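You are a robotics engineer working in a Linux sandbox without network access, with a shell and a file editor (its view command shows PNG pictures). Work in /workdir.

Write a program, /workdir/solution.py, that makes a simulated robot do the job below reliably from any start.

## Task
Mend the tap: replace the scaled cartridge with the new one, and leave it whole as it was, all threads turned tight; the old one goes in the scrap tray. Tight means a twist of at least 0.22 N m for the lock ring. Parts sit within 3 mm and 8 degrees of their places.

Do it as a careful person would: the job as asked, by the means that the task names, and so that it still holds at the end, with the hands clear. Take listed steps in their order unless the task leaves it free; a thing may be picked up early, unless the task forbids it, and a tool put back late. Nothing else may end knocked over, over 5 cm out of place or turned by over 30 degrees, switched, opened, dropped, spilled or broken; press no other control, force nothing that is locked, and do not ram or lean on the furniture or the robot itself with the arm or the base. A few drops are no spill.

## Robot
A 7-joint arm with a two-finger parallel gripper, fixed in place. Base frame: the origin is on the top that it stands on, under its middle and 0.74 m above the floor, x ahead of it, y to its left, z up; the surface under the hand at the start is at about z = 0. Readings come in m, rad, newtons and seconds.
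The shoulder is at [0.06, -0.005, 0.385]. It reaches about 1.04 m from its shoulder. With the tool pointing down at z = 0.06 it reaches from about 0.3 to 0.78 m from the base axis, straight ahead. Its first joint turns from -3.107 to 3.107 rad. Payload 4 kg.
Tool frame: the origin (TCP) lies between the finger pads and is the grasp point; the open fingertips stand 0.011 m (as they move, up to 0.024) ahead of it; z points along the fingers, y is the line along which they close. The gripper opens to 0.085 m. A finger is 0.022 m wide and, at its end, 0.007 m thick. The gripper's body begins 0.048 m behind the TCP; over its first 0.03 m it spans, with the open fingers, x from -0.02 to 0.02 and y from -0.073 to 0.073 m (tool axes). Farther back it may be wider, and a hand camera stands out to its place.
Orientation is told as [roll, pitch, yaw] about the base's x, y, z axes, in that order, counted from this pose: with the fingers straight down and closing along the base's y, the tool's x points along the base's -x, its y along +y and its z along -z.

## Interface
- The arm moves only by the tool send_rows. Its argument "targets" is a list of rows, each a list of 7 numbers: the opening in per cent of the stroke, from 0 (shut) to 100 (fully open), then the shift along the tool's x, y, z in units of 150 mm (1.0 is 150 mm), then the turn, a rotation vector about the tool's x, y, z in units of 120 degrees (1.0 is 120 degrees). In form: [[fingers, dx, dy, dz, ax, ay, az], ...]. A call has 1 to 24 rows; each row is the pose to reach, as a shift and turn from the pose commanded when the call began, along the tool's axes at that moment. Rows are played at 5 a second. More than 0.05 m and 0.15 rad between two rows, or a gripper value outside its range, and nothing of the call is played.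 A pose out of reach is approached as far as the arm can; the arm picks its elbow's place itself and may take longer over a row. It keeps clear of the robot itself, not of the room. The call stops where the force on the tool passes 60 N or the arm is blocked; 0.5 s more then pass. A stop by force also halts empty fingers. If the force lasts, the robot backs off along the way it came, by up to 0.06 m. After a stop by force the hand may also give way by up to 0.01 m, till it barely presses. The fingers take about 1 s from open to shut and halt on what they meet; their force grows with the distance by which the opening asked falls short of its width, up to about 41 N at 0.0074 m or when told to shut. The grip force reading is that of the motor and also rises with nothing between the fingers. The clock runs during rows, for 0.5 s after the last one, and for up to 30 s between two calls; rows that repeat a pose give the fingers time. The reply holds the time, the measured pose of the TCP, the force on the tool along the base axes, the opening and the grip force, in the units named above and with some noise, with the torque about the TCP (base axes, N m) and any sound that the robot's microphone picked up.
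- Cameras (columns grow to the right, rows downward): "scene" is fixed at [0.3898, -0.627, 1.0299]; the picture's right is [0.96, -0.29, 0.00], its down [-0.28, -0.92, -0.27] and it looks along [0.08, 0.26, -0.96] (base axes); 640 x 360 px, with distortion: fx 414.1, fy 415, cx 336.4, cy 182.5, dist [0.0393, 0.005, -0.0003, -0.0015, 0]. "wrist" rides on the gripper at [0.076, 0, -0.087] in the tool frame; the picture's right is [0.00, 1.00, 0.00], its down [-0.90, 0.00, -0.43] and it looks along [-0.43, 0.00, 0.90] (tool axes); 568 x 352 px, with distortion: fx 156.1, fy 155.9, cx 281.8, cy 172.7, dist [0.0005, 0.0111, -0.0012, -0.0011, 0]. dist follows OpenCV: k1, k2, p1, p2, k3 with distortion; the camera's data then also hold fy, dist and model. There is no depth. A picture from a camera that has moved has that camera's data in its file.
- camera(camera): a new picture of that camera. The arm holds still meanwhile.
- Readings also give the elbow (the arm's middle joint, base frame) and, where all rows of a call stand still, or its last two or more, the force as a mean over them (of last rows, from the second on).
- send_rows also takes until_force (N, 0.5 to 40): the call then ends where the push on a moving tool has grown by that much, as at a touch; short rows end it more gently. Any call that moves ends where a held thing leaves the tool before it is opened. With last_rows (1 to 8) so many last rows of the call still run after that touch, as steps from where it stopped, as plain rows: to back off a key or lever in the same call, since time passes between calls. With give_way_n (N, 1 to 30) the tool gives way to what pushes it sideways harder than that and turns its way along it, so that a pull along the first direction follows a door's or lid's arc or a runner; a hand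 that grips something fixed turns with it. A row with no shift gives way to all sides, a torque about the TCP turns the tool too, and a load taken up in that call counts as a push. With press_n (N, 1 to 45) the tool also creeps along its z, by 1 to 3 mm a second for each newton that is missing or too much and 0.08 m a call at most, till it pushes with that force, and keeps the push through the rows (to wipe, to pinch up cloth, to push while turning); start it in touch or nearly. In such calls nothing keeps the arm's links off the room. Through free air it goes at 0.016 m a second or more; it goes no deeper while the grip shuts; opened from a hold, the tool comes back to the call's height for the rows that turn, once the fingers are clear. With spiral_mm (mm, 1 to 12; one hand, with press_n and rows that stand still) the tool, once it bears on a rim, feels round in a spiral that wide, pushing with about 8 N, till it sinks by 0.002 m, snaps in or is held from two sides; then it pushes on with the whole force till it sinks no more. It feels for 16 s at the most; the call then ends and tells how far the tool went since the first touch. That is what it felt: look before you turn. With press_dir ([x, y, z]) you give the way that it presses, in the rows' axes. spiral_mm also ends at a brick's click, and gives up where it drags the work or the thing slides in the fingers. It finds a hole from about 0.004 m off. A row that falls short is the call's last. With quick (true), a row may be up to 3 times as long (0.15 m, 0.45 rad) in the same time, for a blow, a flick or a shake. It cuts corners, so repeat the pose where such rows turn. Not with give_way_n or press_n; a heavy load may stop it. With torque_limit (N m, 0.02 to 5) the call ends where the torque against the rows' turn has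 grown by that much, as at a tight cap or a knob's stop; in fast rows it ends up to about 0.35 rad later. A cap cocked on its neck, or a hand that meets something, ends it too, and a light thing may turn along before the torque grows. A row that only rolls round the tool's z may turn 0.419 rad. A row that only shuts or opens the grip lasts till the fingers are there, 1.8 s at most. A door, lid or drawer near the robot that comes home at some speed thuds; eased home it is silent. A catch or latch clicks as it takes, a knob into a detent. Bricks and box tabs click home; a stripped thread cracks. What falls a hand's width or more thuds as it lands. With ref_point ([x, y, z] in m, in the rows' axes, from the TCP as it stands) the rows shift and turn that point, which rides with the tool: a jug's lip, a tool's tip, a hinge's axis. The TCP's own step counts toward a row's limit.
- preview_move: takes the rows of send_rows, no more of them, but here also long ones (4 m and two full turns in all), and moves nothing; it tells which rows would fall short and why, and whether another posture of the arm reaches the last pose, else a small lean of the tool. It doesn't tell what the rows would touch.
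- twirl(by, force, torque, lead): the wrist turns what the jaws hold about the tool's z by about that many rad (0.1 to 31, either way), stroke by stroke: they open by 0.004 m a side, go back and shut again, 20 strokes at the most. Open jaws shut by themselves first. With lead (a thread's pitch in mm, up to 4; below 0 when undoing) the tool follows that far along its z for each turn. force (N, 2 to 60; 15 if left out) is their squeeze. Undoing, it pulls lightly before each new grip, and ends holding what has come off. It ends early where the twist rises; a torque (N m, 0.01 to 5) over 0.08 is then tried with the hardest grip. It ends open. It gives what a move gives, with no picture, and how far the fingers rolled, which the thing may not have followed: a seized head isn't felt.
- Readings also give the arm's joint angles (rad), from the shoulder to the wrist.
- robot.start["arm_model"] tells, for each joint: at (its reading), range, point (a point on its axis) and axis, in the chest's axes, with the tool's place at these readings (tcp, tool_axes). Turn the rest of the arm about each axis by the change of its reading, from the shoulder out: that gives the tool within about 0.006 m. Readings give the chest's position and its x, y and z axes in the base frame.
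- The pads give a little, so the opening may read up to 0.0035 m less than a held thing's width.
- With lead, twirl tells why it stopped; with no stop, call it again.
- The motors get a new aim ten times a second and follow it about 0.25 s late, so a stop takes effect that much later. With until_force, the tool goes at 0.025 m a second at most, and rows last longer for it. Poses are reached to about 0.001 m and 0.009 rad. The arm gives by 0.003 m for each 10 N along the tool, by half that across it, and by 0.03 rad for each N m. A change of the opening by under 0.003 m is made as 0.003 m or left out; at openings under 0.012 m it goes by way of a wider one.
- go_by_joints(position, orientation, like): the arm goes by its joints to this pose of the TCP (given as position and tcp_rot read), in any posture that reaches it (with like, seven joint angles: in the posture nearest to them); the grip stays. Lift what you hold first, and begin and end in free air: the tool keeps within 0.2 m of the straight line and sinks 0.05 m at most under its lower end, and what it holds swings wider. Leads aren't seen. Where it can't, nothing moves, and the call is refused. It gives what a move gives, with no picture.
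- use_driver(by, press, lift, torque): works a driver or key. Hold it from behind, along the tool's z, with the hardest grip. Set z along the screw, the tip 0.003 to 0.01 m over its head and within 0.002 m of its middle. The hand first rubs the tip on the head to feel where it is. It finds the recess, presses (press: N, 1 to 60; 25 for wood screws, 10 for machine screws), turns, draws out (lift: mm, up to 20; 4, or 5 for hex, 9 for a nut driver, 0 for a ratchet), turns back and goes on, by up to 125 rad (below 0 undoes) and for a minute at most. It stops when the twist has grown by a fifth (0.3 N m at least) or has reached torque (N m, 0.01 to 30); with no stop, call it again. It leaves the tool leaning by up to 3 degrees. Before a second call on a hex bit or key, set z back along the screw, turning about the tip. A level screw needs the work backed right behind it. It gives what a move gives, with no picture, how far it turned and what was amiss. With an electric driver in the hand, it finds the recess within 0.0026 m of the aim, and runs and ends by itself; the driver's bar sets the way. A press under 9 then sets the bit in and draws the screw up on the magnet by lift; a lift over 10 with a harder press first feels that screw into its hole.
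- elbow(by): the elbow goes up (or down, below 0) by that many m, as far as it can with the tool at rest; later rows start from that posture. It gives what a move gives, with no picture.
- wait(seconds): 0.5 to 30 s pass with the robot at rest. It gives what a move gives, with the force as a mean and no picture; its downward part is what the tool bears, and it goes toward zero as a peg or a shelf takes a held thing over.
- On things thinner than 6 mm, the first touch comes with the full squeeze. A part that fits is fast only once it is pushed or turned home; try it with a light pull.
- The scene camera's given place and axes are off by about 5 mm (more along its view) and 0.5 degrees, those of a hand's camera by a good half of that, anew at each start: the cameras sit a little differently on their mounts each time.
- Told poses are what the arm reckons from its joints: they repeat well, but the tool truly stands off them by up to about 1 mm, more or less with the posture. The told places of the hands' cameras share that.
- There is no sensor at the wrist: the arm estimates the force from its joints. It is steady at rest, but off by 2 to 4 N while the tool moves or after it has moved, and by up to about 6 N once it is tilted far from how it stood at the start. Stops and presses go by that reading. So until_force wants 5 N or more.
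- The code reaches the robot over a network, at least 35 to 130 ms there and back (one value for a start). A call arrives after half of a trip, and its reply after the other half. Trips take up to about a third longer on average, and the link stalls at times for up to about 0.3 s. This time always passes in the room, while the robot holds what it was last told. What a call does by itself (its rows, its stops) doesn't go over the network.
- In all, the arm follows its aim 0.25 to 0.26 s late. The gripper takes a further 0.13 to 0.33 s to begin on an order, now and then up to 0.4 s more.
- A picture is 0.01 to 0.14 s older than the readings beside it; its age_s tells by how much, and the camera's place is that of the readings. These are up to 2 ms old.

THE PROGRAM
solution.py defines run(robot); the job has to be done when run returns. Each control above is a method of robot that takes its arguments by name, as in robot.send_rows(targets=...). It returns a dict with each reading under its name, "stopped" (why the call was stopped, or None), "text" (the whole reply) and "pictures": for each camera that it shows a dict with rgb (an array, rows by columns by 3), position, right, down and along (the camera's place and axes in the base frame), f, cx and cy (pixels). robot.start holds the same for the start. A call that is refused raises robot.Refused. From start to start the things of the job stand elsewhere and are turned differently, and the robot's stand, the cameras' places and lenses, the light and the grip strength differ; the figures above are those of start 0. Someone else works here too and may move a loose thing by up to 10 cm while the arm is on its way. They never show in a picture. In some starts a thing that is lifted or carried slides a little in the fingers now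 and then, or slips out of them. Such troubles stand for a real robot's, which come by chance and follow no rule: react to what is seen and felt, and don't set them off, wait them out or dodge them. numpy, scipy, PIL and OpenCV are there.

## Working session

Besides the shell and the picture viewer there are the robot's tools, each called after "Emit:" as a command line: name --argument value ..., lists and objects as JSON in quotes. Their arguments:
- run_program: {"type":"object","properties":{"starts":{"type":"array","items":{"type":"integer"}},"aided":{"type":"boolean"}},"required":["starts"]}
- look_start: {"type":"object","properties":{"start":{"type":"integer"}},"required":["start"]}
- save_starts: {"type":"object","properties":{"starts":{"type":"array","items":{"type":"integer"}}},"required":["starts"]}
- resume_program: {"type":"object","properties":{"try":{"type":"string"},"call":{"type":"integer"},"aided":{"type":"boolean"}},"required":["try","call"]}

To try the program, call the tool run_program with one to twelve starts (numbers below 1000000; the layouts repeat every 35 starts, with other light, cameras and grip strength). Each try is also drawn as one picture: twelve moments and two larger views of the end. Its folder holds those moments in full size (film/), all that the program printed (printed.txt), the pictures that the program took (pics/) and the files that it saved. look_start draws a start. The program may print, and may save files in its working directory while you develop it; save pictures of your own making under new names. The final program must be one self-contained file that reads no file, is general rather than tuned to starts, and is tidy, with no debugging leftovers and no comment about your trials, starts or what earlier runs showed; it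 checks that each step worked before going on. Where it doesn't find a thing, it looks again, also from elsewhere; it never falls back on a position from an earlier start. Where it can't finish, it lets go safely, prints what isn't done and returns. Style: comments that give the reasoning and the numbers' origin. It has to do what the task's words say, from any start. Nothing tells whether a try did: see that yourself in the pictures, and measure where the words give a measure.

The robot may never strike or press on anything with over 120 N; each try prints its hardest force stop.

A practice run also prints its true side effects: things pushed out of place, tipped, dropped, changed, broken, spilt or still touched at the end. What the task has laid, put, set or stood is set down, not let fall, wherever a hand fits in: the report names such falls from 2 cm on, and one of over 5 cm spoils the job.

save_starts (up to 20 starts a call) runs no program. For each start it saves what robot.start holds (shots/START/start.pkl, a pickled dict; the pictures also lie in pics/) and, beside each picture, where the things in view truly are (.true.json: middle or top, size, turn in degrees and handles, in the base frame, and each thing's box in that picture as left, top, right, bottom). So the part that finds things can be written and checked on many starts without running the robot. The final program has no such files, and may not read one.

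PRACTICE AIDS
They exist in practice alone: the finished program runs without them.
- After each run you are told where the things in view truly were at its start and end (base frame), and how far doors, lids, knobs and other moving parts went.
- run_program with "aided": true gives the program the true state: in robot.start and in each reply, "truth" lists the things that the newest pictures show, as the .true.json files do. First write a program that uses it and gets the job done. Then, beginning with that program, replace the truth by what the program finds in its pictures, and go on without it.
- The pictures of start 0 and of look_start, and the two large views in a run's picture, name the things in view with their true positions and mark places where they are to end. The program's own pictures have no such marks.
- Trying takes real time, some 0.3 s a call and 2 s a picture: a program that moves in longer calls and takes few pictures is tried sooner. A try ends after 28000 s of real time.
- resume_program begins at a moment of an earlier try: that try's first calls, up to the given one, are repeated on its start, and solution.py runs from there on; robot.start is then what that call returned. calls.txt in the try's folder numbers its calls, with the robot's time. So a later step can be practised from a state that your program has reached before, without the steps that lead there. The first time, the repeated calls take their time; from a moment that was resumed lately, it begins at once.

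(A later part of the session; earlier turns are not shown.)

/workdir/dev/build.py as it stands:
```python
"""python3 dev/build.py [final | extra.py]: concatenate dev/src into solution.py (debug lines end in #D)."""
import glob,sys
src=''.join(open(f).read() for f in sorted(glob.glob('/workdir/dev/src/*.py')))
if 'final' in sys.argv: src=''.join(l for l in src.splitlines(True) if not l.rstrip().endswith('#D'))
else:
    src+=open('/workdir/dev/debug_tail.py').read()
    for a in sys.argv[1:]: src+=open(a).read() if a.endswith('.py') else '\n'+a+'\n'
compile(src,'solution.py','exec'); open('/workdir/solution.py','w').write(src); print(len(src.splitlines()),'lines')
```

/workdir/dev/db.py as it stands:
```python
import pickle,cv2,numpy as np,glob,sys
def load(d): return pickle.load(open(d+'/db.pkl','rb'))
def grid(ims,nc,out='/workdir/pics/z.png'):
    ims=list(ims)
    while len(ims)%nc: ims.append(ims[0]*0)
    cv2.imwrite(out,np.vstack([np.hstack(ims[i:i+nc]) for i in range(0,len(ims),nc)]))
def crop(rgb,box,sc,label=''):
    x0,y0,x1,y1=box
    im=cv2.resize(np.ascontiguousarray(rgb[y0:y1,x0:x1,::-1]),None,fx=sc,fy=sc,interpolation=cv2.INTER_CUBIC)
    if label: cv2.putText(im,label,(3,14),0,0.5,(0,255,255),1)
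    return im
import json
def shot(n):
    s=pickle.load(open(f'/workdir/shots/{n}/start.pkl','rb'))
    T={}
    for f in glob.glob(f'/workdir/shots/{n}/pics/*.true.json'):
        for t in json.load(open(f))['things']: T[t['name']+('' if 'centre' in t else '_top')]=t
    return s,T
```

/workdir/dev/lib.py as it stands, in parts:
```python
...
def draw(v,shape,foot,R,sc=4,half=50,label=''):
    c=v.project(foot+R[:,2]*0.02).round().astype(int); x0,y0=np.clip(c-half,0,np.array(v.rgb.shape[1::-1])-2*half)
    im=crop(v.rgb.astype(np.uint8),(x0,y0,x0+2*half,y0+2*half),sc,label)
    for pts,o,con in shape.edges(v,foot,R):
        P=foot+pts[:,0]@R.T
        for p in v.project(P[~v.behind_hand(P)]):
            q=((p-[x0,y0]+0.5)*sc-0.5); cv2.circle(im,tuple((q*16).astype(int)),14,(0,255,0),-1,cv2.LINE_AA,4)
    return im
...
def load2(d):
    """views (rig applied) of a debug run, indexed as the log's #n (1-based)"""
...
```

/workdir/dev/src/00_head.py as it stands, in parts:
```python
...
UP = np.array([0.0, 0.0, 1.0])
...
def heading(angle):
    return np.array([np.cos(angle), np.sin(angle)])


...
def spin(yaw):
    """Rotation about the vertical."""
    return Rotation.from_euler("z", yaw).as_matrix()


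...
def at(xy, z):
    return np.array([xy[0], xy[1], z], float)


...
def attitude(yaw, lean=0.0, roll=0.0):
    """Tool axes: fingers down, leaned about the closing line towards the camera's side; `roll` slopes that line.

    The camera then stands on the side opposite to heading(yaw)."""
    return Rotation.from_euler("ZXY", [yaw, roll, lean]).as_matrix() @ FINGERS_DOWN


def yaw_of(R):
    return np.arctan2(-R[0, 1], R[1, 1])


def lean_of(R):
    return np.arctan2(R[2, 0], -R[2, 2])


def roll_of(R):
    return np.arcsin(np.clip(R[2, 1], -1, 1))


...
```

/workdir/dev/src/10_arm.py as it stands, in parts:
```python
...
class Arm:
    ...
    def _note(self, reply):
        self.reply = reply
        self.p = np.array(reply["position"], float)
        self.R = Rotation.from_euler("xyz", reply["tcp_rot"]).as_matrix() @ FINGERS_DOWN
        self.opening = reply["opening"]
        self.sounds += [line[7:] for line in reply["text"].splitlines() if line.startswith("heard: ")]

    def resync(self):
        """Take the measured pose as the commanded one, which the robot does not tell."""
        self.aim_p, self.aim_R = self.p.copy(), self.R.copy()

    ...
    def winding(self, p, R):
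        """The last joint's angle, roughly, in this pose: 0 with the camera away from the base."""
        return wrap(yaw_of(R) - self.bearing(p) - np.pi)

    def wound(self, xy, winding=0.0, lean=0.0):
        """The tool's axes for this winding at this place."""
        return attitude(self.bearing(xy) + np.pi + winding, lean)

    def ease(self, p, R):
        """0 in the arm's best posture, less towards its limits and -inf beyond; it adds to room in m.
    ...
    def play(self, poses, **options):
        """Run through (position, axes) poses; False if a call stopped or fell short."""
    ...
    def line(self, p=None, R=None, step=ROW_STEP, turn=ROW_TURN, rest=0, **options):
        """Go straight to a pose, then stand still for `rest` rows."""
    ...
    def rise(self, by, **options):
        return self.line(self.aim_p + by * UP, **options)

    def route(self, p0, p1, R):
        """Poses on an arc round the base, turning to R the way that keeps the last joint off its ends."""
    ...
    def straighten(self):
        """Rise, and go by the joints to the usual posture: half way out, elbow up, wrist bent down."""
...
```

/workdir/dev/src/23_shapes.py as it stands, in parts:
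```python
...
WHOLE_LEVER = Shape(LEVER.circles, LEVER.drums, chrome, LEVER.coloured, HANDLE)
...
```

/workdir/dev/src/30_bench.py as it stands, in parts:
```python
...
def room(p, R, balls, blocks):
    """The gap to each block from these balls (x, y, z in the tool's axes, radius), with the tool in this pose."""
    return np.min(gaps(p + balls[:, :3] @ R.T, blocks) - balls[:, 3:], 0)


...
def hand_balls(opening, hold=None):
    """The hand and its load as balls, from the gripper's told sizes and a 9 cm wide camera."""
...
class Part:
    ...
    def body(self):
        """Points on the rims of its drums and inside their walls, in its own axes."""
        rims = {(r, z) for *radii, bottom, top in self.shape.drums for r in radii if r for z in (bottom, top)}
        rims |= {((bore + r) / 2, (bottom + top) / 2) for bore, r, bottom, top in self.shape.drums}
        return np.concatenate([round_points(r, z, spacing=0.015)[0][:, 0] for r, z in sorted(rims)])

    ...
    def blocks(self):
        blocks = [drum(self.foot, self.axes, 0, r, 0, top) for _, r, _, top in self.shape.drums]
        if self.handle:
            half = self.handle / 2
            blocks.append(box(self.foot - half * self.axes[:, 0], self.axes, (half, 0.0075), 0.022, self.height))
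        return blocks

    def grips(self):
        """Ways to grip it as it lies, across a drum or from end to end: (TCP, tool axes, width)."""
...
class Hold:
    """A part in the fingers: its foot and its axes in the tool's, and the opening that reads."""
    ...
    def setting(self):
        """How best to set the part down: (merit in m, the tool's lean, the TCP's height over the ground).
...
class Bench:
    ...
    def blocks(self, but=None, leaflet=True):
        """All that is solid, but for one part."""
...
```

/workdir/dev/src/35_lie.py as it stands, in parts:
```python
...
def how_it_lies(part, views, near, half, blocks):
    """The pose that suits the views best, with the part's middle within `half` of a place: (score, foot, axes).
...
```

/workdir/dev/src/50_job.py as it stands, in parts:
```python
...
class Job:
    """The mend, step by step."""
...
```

```bash
cd /workdir; python3 dev/sum3.py runs/030_start* | cut -c1-125 | grep -v "truth scaled\|truth lock\|truth dome\|likely\|slipped>\|away.*True\|wrist flip" | head -150
```

```text
== 11
105 #19 INJECT lever 0.1 [0.266, -0.333, 0.250] 0.0
116 #20 truth tap lever [0.371, -0.296, 0.024] -169.0 180
152 #29 inspect lever score 0.75 middle [0.371 -0.295 0.025] tilt 177
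152 #29 pick_up lever width 0.047 lean -0.37 roll -0.04 winding -0.06 room 0.012
176 #29 park lever [-0.096 -0.378 0.037] lean 1.2 winding 1.2 room 0.077
187 #29 leaned [-3. 1.4 -0.4 1.8 -0.8 0.8 2.9] [-0.353, -0.047, 0.448]
190 #29 stand lever True 1.5
205 #29 swing [-3. 0.7 -0.4 1.9 -0.9 1.2 2.5] [-2. 0.5 0. 1.5 -0. 1.2 0.]
209 #30 truth tap lever [-0.055, -0.357, 0.027] -119.0 88
218 #33 inspect lever score 0.53 middle [-0.059 -0.36 0.029] tilt 92
218 #33 pick_up lever width 0.047 lean -0.17 roll -0.0 winding 1.44 room 0.007
244 #33 park lever [-0.076 -0.378 0.027] lean 1.2 winding 1.16 room 0.057
252 #33 leaned [-3. 1.5 -0.5 1.8 -0.9 0.8 2.9] [-0.355, -0.048, 0.434]
256 #33 stand lever True 0.9
270 #33 swing [-3. 0.7 -0.4 2. -0.9 1.3 2.6] [-2. 0.5 0.1 1.5 -0. 1.2 0.]
274 #34 truth tap lever [-0.051, -0.344, 0.024] -127.0 0
285 #37 inspect lever score 0.69 middle [-0.050 -0.343 0.025] tilt 3
297 #37 END cpu 51
== 12
106 #19 INJECT lever 0.069 [-0.041, -0.516, 0.230] 0.0
116 #20 truth tap lever [-0.097, -0.513, 0.072] -3.0 180
151 #29 inspect lever score 0.69 middle [-0.097 -0.513 0.072] tilt 178
151 #29 pick_up lever width 0.047 lean -0.36 roll -0.03 winding -0.43 room 0.013
174 #29 park lever [-0.286 -0.316 0.036] lean 1.2 winding 0.81 room 0.086
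186 #29 leaned [-2.4 1.6 0.8 2. -2.1 2.1 3.1] [-0.269, -0.263, 0.377]
190 #29 stand lever True 1.5
192 #29 !short [-0.289, -0.316, 0.039]
196 #29 <it found no way there; nothing moved>
206 #29 swing [-2.4 0.7 0.9 2.2 -1.6 1.7 2.7] [-2.4 0.5 0.1 1.5 -0. 1.2 0.]
212 #30 truth tap lever [-0.334, -0.331, 0.026] -17.0 89
244 #39 inspect lever score 0.63 middle [-0.333 -0.328 0.026] tilt 87
244 #39 pick_up lever width 0.047 lean -0.08 roll 0.0 winding 0.49 room 0.008
268 #39 park lever [-0.117 -0.347 0.026] lean 1.2 winding 1.24 room 0.05
277 #39 leaned [-3. 1.4 -0.3 1.8 -0.9 0.9 3.] [-0.353, -0.043, 0.454]
280 #39 stand lever True 1.2
295 #39 swing [-3. 0.7 -0.2 1.9 -0.9 1.4 2.6] [-2.1 0.5 0.1 1.5 -0. 1.2 0.]
300 #40 truth tap lever [-0.167, -0.368, 0.024] 33.0 0
311 #43 inspect lever score 0.73 middle [-0.167 -0.366 0.024] tilt 1
323 #43 END cpu 54
== 13
102 #19 INJECT lever 0.197 [-0.096, -0.492, 0.251] 0.0
113 #20 truth tap lever [-0.081, -0.493, 0.055] -98.0 60
147 #29 inspect lever score 0.25 middle [-0.088 -0.492 0.075] tilt 107
170 #33 inspect lever score 0.67 middle [-0.081 -0.494 0.054] tilt 60
170 #33 <the hand cannot get at the lever>
222 #43 inspect lever score 0.65 middle [-0.081 -0.494 0.054] tilt 60
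222 #43 <the hand cannot get at the lever>
271 #53 inspect lever score 0.22 middle [-0.102 -0.467 0.077] tilt 72
294 #57 inspect lever score 0.66 middle [-0.081 -0.494 0.054] tilt 61
294 #57 <the hand cannot get at the lever>
345 #67 inspect lever score 0.23 middle [-0.112 -0.492 0.057] tilt 115
367 #71 inspect lever score 0.66 middle [-0.081 -0.494 0.054] tilt 60
367 #71 <the hand cannot get at the lever>
416 #81 inspect lever score 0.68 middle [-0.081 -0.494 0.055] tilt 60
416 #81 <the hand cannot get at the lever>
466 #91 inspect lever score 0.68 middle [-0.081 -0.494 0.054] tilt 60
466 #91 <the hand cannot get at the lever>
516 #101 inspect lever score 0.68 middle [-0.081 -0.494 0.054] tilt 60
516 #101 <the hand cannot get at the lever>
516 #101 <take the lever off.>
527 #101 END cpu 135
== 14
105 #19 INJECT lever 0.027 [0.307, -0.310, 0.232] 0.033
117 #20 truth tap lever [0.285, -0.317, 0.166] 13.0 77
128 #23 inspect lever score 0.4 middle [0.300 -0.323 0.225] tilt 77
184 #33 inspect lever score 0.42 middle [0.226 -0.313 0.087] tilt 77
214 #37 inspect lever score 0.41 middle [0.343 -0.367 0.070] tilt 83
243 #41 inspect lever score 0.31 middle [0.443 -0.220 0.032] tilt 100
266 #45 inspect lever score 0.46 middle [0.645 -0.471 0.016] tilt 82
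266 #45 pick_up lever width 0.047 lean -0.12 roll 0.38 winding 2.24 room 0.011
292 #45 <the fingers missed the lever>
337 #55 inspect lever score 0.48 middle [0.644 -0.470 0.015] tilt 84
337 #55 pick_up lever width 0.047 lean -0.28 roll 0.0 winding 2.29 room 0.006
362 #55 <the fingers missed the lever>
406 #65 inspect lever score 0.45 middle [0.632 -0.471 0.016] tilt 78
436 #69 inspect lever score 0.37 middle [0.237 -0.309 0.081] tilt 70
462 #73 inspect lever score 0.41 middle [0.583 -0.470 0.018] tilt 84
483 #77 inspect lever score 0.42 middle [0.549 -0.532 0.021] tilt 69
510 #81 inspect lever score 0.47 middle [0.286 -0.324 0.167] tilt 78
510 #81 pick_up lever width 0.047 lean -0.18 roll -0.0 winding -1.97 room 0.021
541 #81 park lever [-0.053 -0.355 0.031] lean 1.18 winding 1.09 room 0.086
554 #81 leaned [-3.1 1.4 -0.5 2. -0.9 0.7 3.1] [-0.356, -0.028, 0.437]
558 #81 stand lever True 1.1
573 #81 swing [-3. 0.6 -0.3 2.1 -0.9 1.2 2.6] [-2. 0.5 0. 1.5 -0. 1.2 0.]
578 #82 truth tap lever [-0.025, -0.386, 0.024] 135.0 0
593 #85 inspect lever score 0.69 middle [-0.024 -0.384 0.026] tilt 3
605 #85 END cpu 149
== 15
113 #19 INJECT lever 0.053 [0.062, -0.468, 0.250] 0.0
124 #20 truth tap lever [0.278, -0.386, 0.015] 150.0 180
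133 #23 inspect lever score 0.41 middle [0.034 -0.449 0.180] tilt 4
192 #33 inspect lever score 0.76 middle [0.278 -0.385 0.016] tilt 177
192 #33 <the hand cannot get at the lever>
250 #43 inspect lever score 0.75 middle [0.278 -0.385 0.016] tilt 178
250 #43 <the hand cannot get at the lever>
310 #53 inspect lever score 0.75 middle [0.278 -0.385 0.017] tilt 177
310 #53 <the hand cannot get at the lever>
368 #63 inspect lever score 0.75 middle [0.278 -0.385 0.016] tilt 177
368 #63 <the hand cannot get at the lever>
427 #73 inspect lever score 0.76 middle [0.278 -0.386 0.018] tilt 175
427 #73 <the hand cannot get at the lever>
486 #83 inspect lever score 0.77 middle [0.278 -0.385 0.016] tilt 179
486 #83 <the hand cannot get at the lever>
543 #93 inspect lever score 0.76 middle [0.278 -0.385 0.016] tilt 177
543 #93 <the hand cannot get at the lever>
543 #93 <take the lever off.>
555 #93 END cpu 109
== 17
121 #20 INJECT lever 0.232 [0.557, -0.359, 0.250] 0.0
134 #21 truth tap lever [0.658, -0.441, 0.024] 153.0 180
171 #30 inspect lever score 0.66 middle [0.658 -0.441 0.026] tilt 177
171 #30 pick_up lever width 0.047 lean -0.39 roll 0.05 winding 1.79 room 0.011
201 #30 park lever [0.058 -0.442 0.036] lean 1.2 winding 0.81 room 0.086
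216 #30 leaned [-3. 1.8 -0.9 2. -0.2 0.1 2.3] [-0.348, -0.031, 0.285]
220 #30 stand lever True 1.0
236 #30 swing [-3.1 0.9 -1. 2.2 -1.1 0.5 2.6] [-1.6 0.5 -0. 1.5 0. 1.2 -0.]
239 #31 truth tap lever [0.057, -0.49, 0.027] 42.0 88
246 #34 inspect lever score 0.59 middle [0.056 -0.489 0.027] tilt 90
246 #34 pick_up lever width 0.047 lean -0.14 roll 0.0 winding 0.69 room 0.008
269 #34 park lever [0.138 -0.441 0.026] lean 1.2 winding 1.41 room 0.049
277 #34 leaned [-2.5 1.7 -0.9 1.5 -0. 0.9 2.2] [-0.282, -0.241, 0.355]
281 #34 stand lever True 1.9
295 #34 swing [-2.6 1.1 -1.1 1.6 -0.2 1.2 1.9] [-1.5 0.5 0. 1.5 -0. 1.2 0.]
298 #35 truth tap lever [0.126, -0.486, 0.024] 81.0 0
306 #38 inspect lever score 0.68 middle [0.125 -0.486 0.023] tilt 1
318 #38 END cpu 52
== 2
106 #19 INJECT lever 0.07 [0.053, -0.524, 0.231] 0.0
116 #20 truth tap lever [-0.004, -0.511, 0.072] -28.0 180
152 #29 inspect lever score 0.73 middle [-0.003 -0.509 0.072] tilt 179
152 #29 pick_up lever width 0.047 lean -0.42 roll 0.0 winding -0.38 room 0.011
175 #29 park lever [-0.168 -0.351 0.036] lean 1.2 winding 1.33 room 0.158
186 #29 leaned [-3. 1.4 -0.3 1.7 -0.9 1.1 2.9] [-0.348, -0.053, 0.469]
190 #29 stand lever True 0.2
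205 #29 swing [-2.9 0.7 -0.1 1.8 -0.9 1.5 2.6] [-2.2 0.5 0.1 1.5 -0. 1.2 0.]
209 #30 truth tap lever [-0.176, -0.395, 0.027] 42.0 88
218 #33 inspect lever score 0.54 middle [-0.177 -0.392 0.028] tilt 92
218 #33 pick_up lever width 0.047 lean -0.17 roll -0.0 winding 1.26 room 0.007
244 #33 park lever [-0.063 -0.39 0.026] lean 1.2 winding 1.06 room 0.06
252 #33 leaned [-3. 1.5 -0.5 1.9 -1. 0.7 3.] [-0.356, -0.047, 0.424]
255 #33 stand lever True 1.2
270 #33 swing [-3. 0.7 -0.4 2.1 -1. 1.2 2.6] [-1.9 0.5 0.1 1.5 -0. 1.2 0.]
274 #34 truth tap lever [-0.089, -0.424, 0.024] 48.0 0
283 #37 inspect lever score 0.71 middle [-0.088 -0.424 0.025] tilt 3
295 #37 END cpu 50
== 6
105 #19 INJECT lever 0.069 [0.007, -0.475, 0.230] 0.0
116 #20 truth tap lever [-0.035, -0.456, 0.072] -44.0 180
153 #29 inspect lever score 0.71 middle [-0.035 -0.456 0.073] tilt 178
```

```bash
cd /workdir; cat > dev/x_lean2.py <<'E'

def _plain_run(robot):
    job = Job(robot); arm = job.arm
    for r in (0.38, 0.48, 0.6, 0.68):
        for w in (0.0, 0.3, 0.8, 1.3, 1.7, 2.0, 2.3):
            xy = arm.shoulder[:2] + r * heading(-1.65)
            R = arm.wound(xy, w, 1.15); p = at(xy, 0.06)
            if arm.ease(p, R) == -np.inf: continue
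            try:
                arm.resync()
                mild = max((attitude(yaw_of(R), lean) for lean in (0.0, 0.3, 0.6)), key=lambda axes: arm.ease(p, axes))
                a = arm.play(arm.route(arm.p, at(xy, .26), mild)); b = arm.line(R=R); c = arm.line(p)
                q, e = arm.reply['joint angles'], arm.reply['elbow']
                s = f"r{r} w{w} {int(a)}{int(b)}{int(c)} {np.round(q,1)} elbow z {e[2]:.2f}"
                if e[2] < .55:
                    arm._note(robot.elbow(by=0.3)); s += f" -> {arm.reply['elbow'][2]:.2f} {np.round(arm.reply['joint angles'],1)}"
                    arm.resync(); arm.rise(0.02); arm.rise(-0.02); s += f" {arm.reply['elbow'][2]:.2f}"
                print(s); arm.straighten()
            except robot.Refused as ex:
                print(r, w, ex); arm.resync(); arm.line(R=attitude(yaw_of(arm.R), .5)); arm.straighten()
E
python3 dev/build.py dev/x_lean2.py
```

```text
2029 lines
```

Emit:
run_program --starts '[0]'

```text
start 0: the program ran to its end; ended at 320 s after 129 calls; force stops 0; side effects: none; picture: runs/031_start0/film.png
truly, at the start (base frame, m): mixer tap middle [0.324, -0.374, 0.083], turned 15.0 degrees; cartridge middle [0.612, -0.478, 0.043], turned 104.0 degrees; dome shroud middle [0.353, -0.366, 0.158], turned 15.0 degrees; tap lever middle [0.322, -0.374, 0.188], turned 15.0 degrees; scrap tray top [0.652, -0.35, 0.013], turned 172.0 degrees; mixer tap leaflet middle [0.515, -0.005, 0.133], turned -9.0 degrees; mixer tap kit board middle [0.417, -0.372, 0.005], turned 2.0 degrees
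truly, at the end (base frame, m): mixer tap middle [0.324, -0.374, 0.083], turned 15.0 degrees; cartridge middle [0.612, -0.478, 0.043], turned 104.0 degrees; dome shroud middle [0.353, -0.366, 0.158], turned 15.0 degrees; tap lever middle [0.322, -0.374, 0.188], turned 15.0 degrees; scrap tray top [0.652, -0.35, 0.013], turned 172.0 degrees
r0.38 w1.3 111 [-2.6  1.3 -0.3  1.8 -0.9  0.9  3. ] elbow z 0.49 -> 0.49 [-2.5  1.3 -0.2  1.8 -1.   1.   3. ] 0.49
r0.38 w1.7 111 [-2.6  1.4 -0.6  1.5 -0.2  1.1  2.5] elbow z 0.44 -> 0.48 [-2.4  1.4 -0.2  1.5 -0.6  1.2  2.8] 0.48
r0.38 w2.0 111 [-2.4  1.5 -0.5  1.3 -0.1  1.4  2.5] elbow z 0.43 -> 0.46 [-2.2  1.4 -0.1  1.3 -0.5  1.5  2.8] 0.46
r0.38 w2.3 111 [-2.2  1.5 -0.5  1.  -0.   1.7  2.5] elbow z 0.41 -> 0.43 [-2.1  1.5 -0.2  1.1 -0.3  1.7  2.7] 0.43
r0.48 w0.8 111 [-3.   1.8 -1.   2.  -0.   0.   2.1] elbow z 0.31 -> 0.31 [-3.   1.8 -1.   2.  -0.   0.   2.1] 0.31
r0.48 w1.3 111 [-2.7  1.5 -0.8  1.5 -0.3  0.8  2.3] elbow z 0.41 -> 0.48 [-2.4  1.3 -0.2  1.6 -1.   1.1  2.8] 0.49
r0.48 w1.7 111 [-2.4  1.5 -0.7  1.1 -0.2  1.3  2.3] elbow z 0.40 -> 0.45 [-2.2  1.4 -0.1  1.1 -0.7  1.5  2.6] 0.45
r0.48 w2.0 111 [-2.3  1.6 -0.6  0.8 -0.1  1.7  2.3] elbow z 0.37 -> 0.39 [-2.2  1.6 -0.3  0.8 -0.4  1.7  2.5] 0.39
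r0.6 w0.0 111 [-1.6  1.3  0.   2.1 -0.  -1.4 -0. ] elbow z 0.49 -> 0.49 [-1.6  1.3  0.   2.1 -0.  -1.4 -0. ] 0.49
r0.6 w0.3 111 [-2.4  1.5 -0.6  2.   0.5 -1.   0.8] elbow z 0.42 -> 0.50 [-1.9  1.3  0.   2.   0.5 -1.3  0.1] 0.49
r0.6 w0.8 111 [-2.8  1.7 -1.1  1.7 -0.   0.1  1.9] elbow z 0.32 -> 0.49 [-2.3  1.3 -0.2  1.7 -1.7  0.9  3. ] 0.49
r0.6 w1.3 111 [-2.5  1.6 -0.8  1.1 -0.3  1.   2.1] elbow z 0.38 -> 0.44 [-2.2  1.4 -0.2  1.1 -1.   1.3  2.5] 0.44
r0.68 w0.0 111 [-1.6  1.3  0.   1.9  0.  -1.2 -0. ] elbow z 0.50 -> 0.50 [-1.6  1.3  0.   1.9  0.  -1.2 -0. ] 0.50
r0.68 w0.3 111 [-2.3  1.5 -0.7  1.8  0.4 -0.8  0.8] elbow z 0.42 -> 0.49 [-2.   1.3 -0.2  1.8  0.5 -1.   0.2] 0.49
r0.68 w0.8 111 [-2.6  1.7 -1.1  1.4 -0.1  0.3  1.9] elbow z 0.33 -> 0.48 [-2.1  1.4 -0.1  1.4 -1.7  0.9  2.8] 0.48
r0.68 w1.3 111 [-2.3  1.7 -0.8  0.7 -0.3  1.2  2. ] elbow z 0.35 -> 0.38 [-2.2  1.6 -0.3  0.7 -0.8  1.3  2.2] 0.38
```

```bash
cd /workdir; cat > dev/off.py <<'E'
"""offline Job from a debug run"""
import sys; sys.path.insert(0,'/workdir/dev')
from lib import *
for f in sorted(glob.glob('/workdir/dev/src/[45]*.py')): exec(compile(open(f).read(),f,'exec'))
class Fake:
    start=pickle.load(open('/workdir/shots/0/start.pkl','rb')); Refused=RuntimeError
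def job_of(d,gone=()):
    V,D=load2(d); j=Job(Fake()); b=j.bench; b.tap,b.board,b.tray=D['tap'],D['board'],D['tray']
    for p in (j.lever,j.shroud,j.ring,j.old): p.foot,p.axes=at(b.tap,p.seat),spin(b.tap[2])
    for n in gone: getattr(j,n).foot,getattr(j,n).on_tap=None,False
    return j,V
def show(V,I,shape,foot,R,sc=3,half=60): return [draw(V[i],shape,foot,R,sc,half)[...,::-1] for i in I]
E
cat > /tmp/a.py <<'E'
exec(open('/workdir/dev/off.py').read())
ims=[]
for d,n,near,half in (('13',33,(-.085,-.46,.04),.03),('15',33,(.25,-.37,.02),.024),('14',23,None,.036)):
    j,V=job_of('/workdir/runs/030_start'+d); p=j.lever
    near=np.array(near) if near else at(j.bench.tap,.1855)
    s,f,R=how_it_lies(p,V[n-3:n+1],near,half,j.bench.blocks(p,False)); print(d,s,f,R[:,2],R[:,0],j.bench.tap,j.bench.board)
    ims+=show(V,range(n-3,n+1),WHOLE_LEVER,f,R,3,60)
    pickle.dump((f,R),open(f'/tmp/pose{d}.pkl','wb'))
grid(ims,4)
E
OMP_NUM_THREADS=1 python3 /tmp/a.py; sed -n 3,6p dev/db.py
```

```text
13 0.28510281936435844 [-0.091 -0.499  0.054] [-0.245  0.85  -0.467] [-0.866 -0.408 -0.29 ] [ 0.041 -0.585 -0.838] [ 0.01  -0.519  2.338]
15 0.7637564010985263 [ 0.25  -0.37   0.031] [ 0.045  0.032 -0.998] [-0.864  0.502 -0.022] [ 0.062 -0.468 -0.584] [ 0.025 -0.416  2.373]
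14 0.39919739339764665 [ 0.305 -0.311  0.194] [-0.949 -0.218  0.226] [-0.288  0.315 -0.904] [ 0.308 -0.31   0.226] [ 0.306 -0.306 -0.001]
def grid(ims,nc,out='/workdir/pics/z.png'):
    ims=list(ims)
    while len(ims)%nc: ims.append(ims[0]*0)
    cv2.imwrite(out,np.vstack([np.hstack(ims[i:i+nc]) for i in range(0,len(ims),nc)]))
```

View /workdir/pics/z.png

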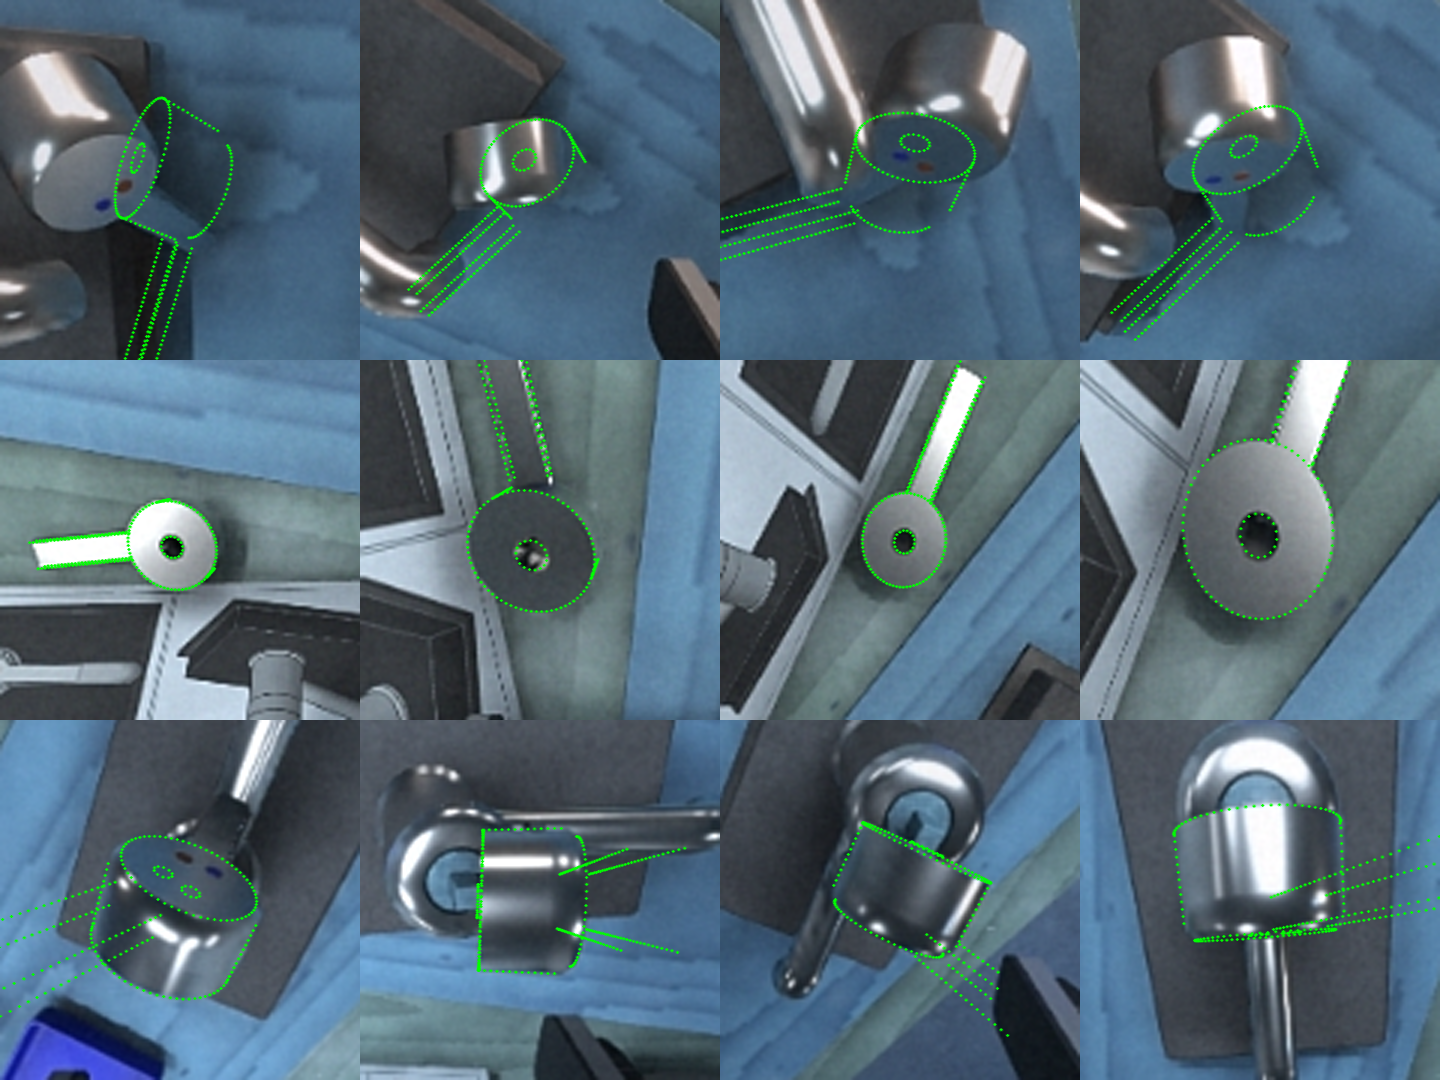

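```bash
cd /workdir; grep "inspect\|likely" runs/030_start13/log.txt | sed -n 3,6p | cut -c1-200; cat > /tmp/a.py <<'E'
exec(open('/workdir/dev/off.py').read())
j,V=job_of('/workdir/runs/030_start13'); p=j.lever
s,f,R=how_it_lies(p,V[30:34],np.array([-.075,-.505,.065]),.024,j.bench.blocks(p,False)); print(s,f,R[:,2],R[:,0])
pickle.dump((f,R),open(f'/tmp/pose13.pkl','wb'))
p.foot,p.axes,p.on_tap=f,R,False
blocks,own=j.bench.blocks(but=p),np.array(p.blocks()); others=np.r_[blocks,own[2:]]
out=[]
for q,Q,w in p.grips():
    st=q-(0.028-np.min((p.foot+p.body@p.axes.T-q)@Q[:,2]))*Q[:,2]
    e=min(j.arm.ease(q,Q),j.arm.ease(st,Q))
    if e==-np.inf: continue
    snug,wide=hand_balls(w+.003),hand_balls(w+.016)
    way=[(q+st)/2]+[st+z*UP for z in (0,.03,.06,.1)]
    c=np.min([room(q,Q,snug,others)]+[room(x,Q,wide,others) for x in [q]+way],0)
    o=min(room(q,Q,snug,own).min(),room(q,Q,wide,own).min(),min(room(x,Q,wide,own).min() for x in way)-.001)
    out.append((min(c.min(),o+.001),c.argmin(),o,w,lean_of(Q),roll_of(Q),j.arm.winding(q,Q),Hold(p,(p.foot-q)@Q,Q.T@p.axes,w).setting()[0]))
print(len(out)); print(np.array(sorted(out,reverse=True)[:14]))
E
OMP_NUM_THREADS=1 python3 /tmp/a.py; cat dev/src/22_edges.py | sed -n 25,70p
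```

```text
132 #25 likely [(0.77, [-0.078, -0.52, 0.068]), (0.77, [-0.105, -0.469, 0.023]), (0.38, [0.058, -0.528, 0.068]), (0.36, [-0.001, -0.491, 0.068])]
147 #29 inspect lever [-0.1052 -0.4689  0.031 ] 0.024 score 0.25 middle [-0.0885 -0.4926  0.0754] tilt 107
170 #33 inspect lever [-0.0778 -0.5203  0.0757] 0.024 score 0.67 middle [-0.0814 -0.494   0.0546] tilt 60
208 #39 likely [(0.81, [-0.108, -0.472, 0.023]), (0.78, [-0.078, -0.52, 0.068]), (0.56, [0.055, -0.525, 0.068]), (0.47, [-0.001, -0.496, 0.068])]
0.6735793221587978 [-0.085 -0.523  0.075] [0.117 0.861 0.496] [-0.064 -0.491  0.869]
112
[[ 0.003  3.     0.002  0.047 -0.422 -0.339 -0.057   -inf]
 [ 0.003 21.     0.002  0.047 -0.422 -0.339 -0.056   -inf]
 [ 0.003  8.     0.002  0.047 -0.422 -0.339 -0.052   -inf]
 [ 0.003  8.     0.002  0.047 -0.422 -0.339 -0.054   -inf]
 [ 0.003  3.     0.002  0.047 -0.291 -0.339 -0.057   -inf]
 [ 0.003  7.     0.002  0.047 -0.291 -0.339 -0.054   -inf]
 [ 0.003  7.     0.002  0.047 -0.291 -0.339 -0.052   -inf]
 [ 0.003 21.     0.002  0.047 -0.291 -0.339 -0.056   -inf]
 [ 0.003  7.     0.002  0.047 -0.388  0.     0.135   -inf]
 [ 0.003  3.     0.002  0.047 -0.161 -0.339 -0.057   -inf]
 [ 0.003  7.     0.002  0.047 -0.161 -0.339 -0.054   -inf]
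 [ 0.003  7.     0.002  0.047 -0.161 -0.339 -0.055   -inf]
 [ 0.003  3.     0.002  0.047 -0.03  -0.339 -0.057   -inf]
 [ 0.003  7.     0.002  0.047  0.101 -0.339 -0.058   -inf]]
    offset = steps[k] + 0.125 * np.clip((high - low) / np.maximum(2 * top - low - high, 1e-6), -1, 1)
    found = (worth[rows, k - 1] > 0) & view.inside(pixels, reach + 2) & ~view.behind_hand(points[:, 0])
    return pixels + offset[:, None] * normal, normal, np.where(found, top, 0.0)


DOTS_CLEAR = 0.08    # a clear pair scores 0.15 to 0.35; glare or chance 0.04 at most


def find_dots(view, centre, half, z):
    """The red and the blue dot on the lever's hub at height z: (score, red xy, blue xy)."""
    pitch = 0.0005
    rgb, seen, places = view.plan(centre, half + 0.012, z, pitch)
    red, green, blue = np.moveaxis(rgb, -1, 0)
    fields = (red - green) / (red + green + 30), (blue - red) / (blue + red + 30)
    x, y = np.mgrid[-14:15, -14:15] * pitch
    spots = []
    for field in fields:
        # A dot stands above its surroundings on every side, which an edge does not.
        smooth = cv2.GaussianBlur(field, (0, 0), 2.0)
        rim = (abs(np.hypot(x, y) - 0.0058) < pitch).astype(np.uint8)
        spots.append(np.where(seen, smooth - cv2.dilate(smooth, rim), -1).astype(np.float32))
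    x, y = np.mgrid[-30:31, -30:31] * pitch
    apart = (abs(np.hypot(x, y) - 2 * DOTS[1]) < 0.0015).astype(np.uint8)
    score = np.minimum(spots[0], cv2.dilate(spots[1], apart))
    first = places[np.unravel_index(np.argmax(score), score.shape)]
    partner = np.where(abs(np.linalg.norm(places - first, axis=-1) - 2 * DOTS[1]) < 0.0015, spots[1], -1)
    second = places[np.unravel_index(np.argmax(partner), score.shape)]
    middles = []
    for middle, field in zip((first, second), (red - green, blue - red)):
        for _ in range(3):
            r = np.linalg.norm(places - middle, axis=-1)
            lift = field - np.median(field[abs(r - 0.0058) < 0.0008])
            peak = max(np.median(lift[r < 0.0015]), 1e-3)
            weight = np.clip(lift / peak, 0.2, 0.8) - 0.2
            weight = weight * (r < 0.0052) + 1e-9 * (r < 0.001)
            middle = np.tensordot(weight, places, 2) / weight.sum()
        middles.append(middle)
    return float(score.max()), *middles
```

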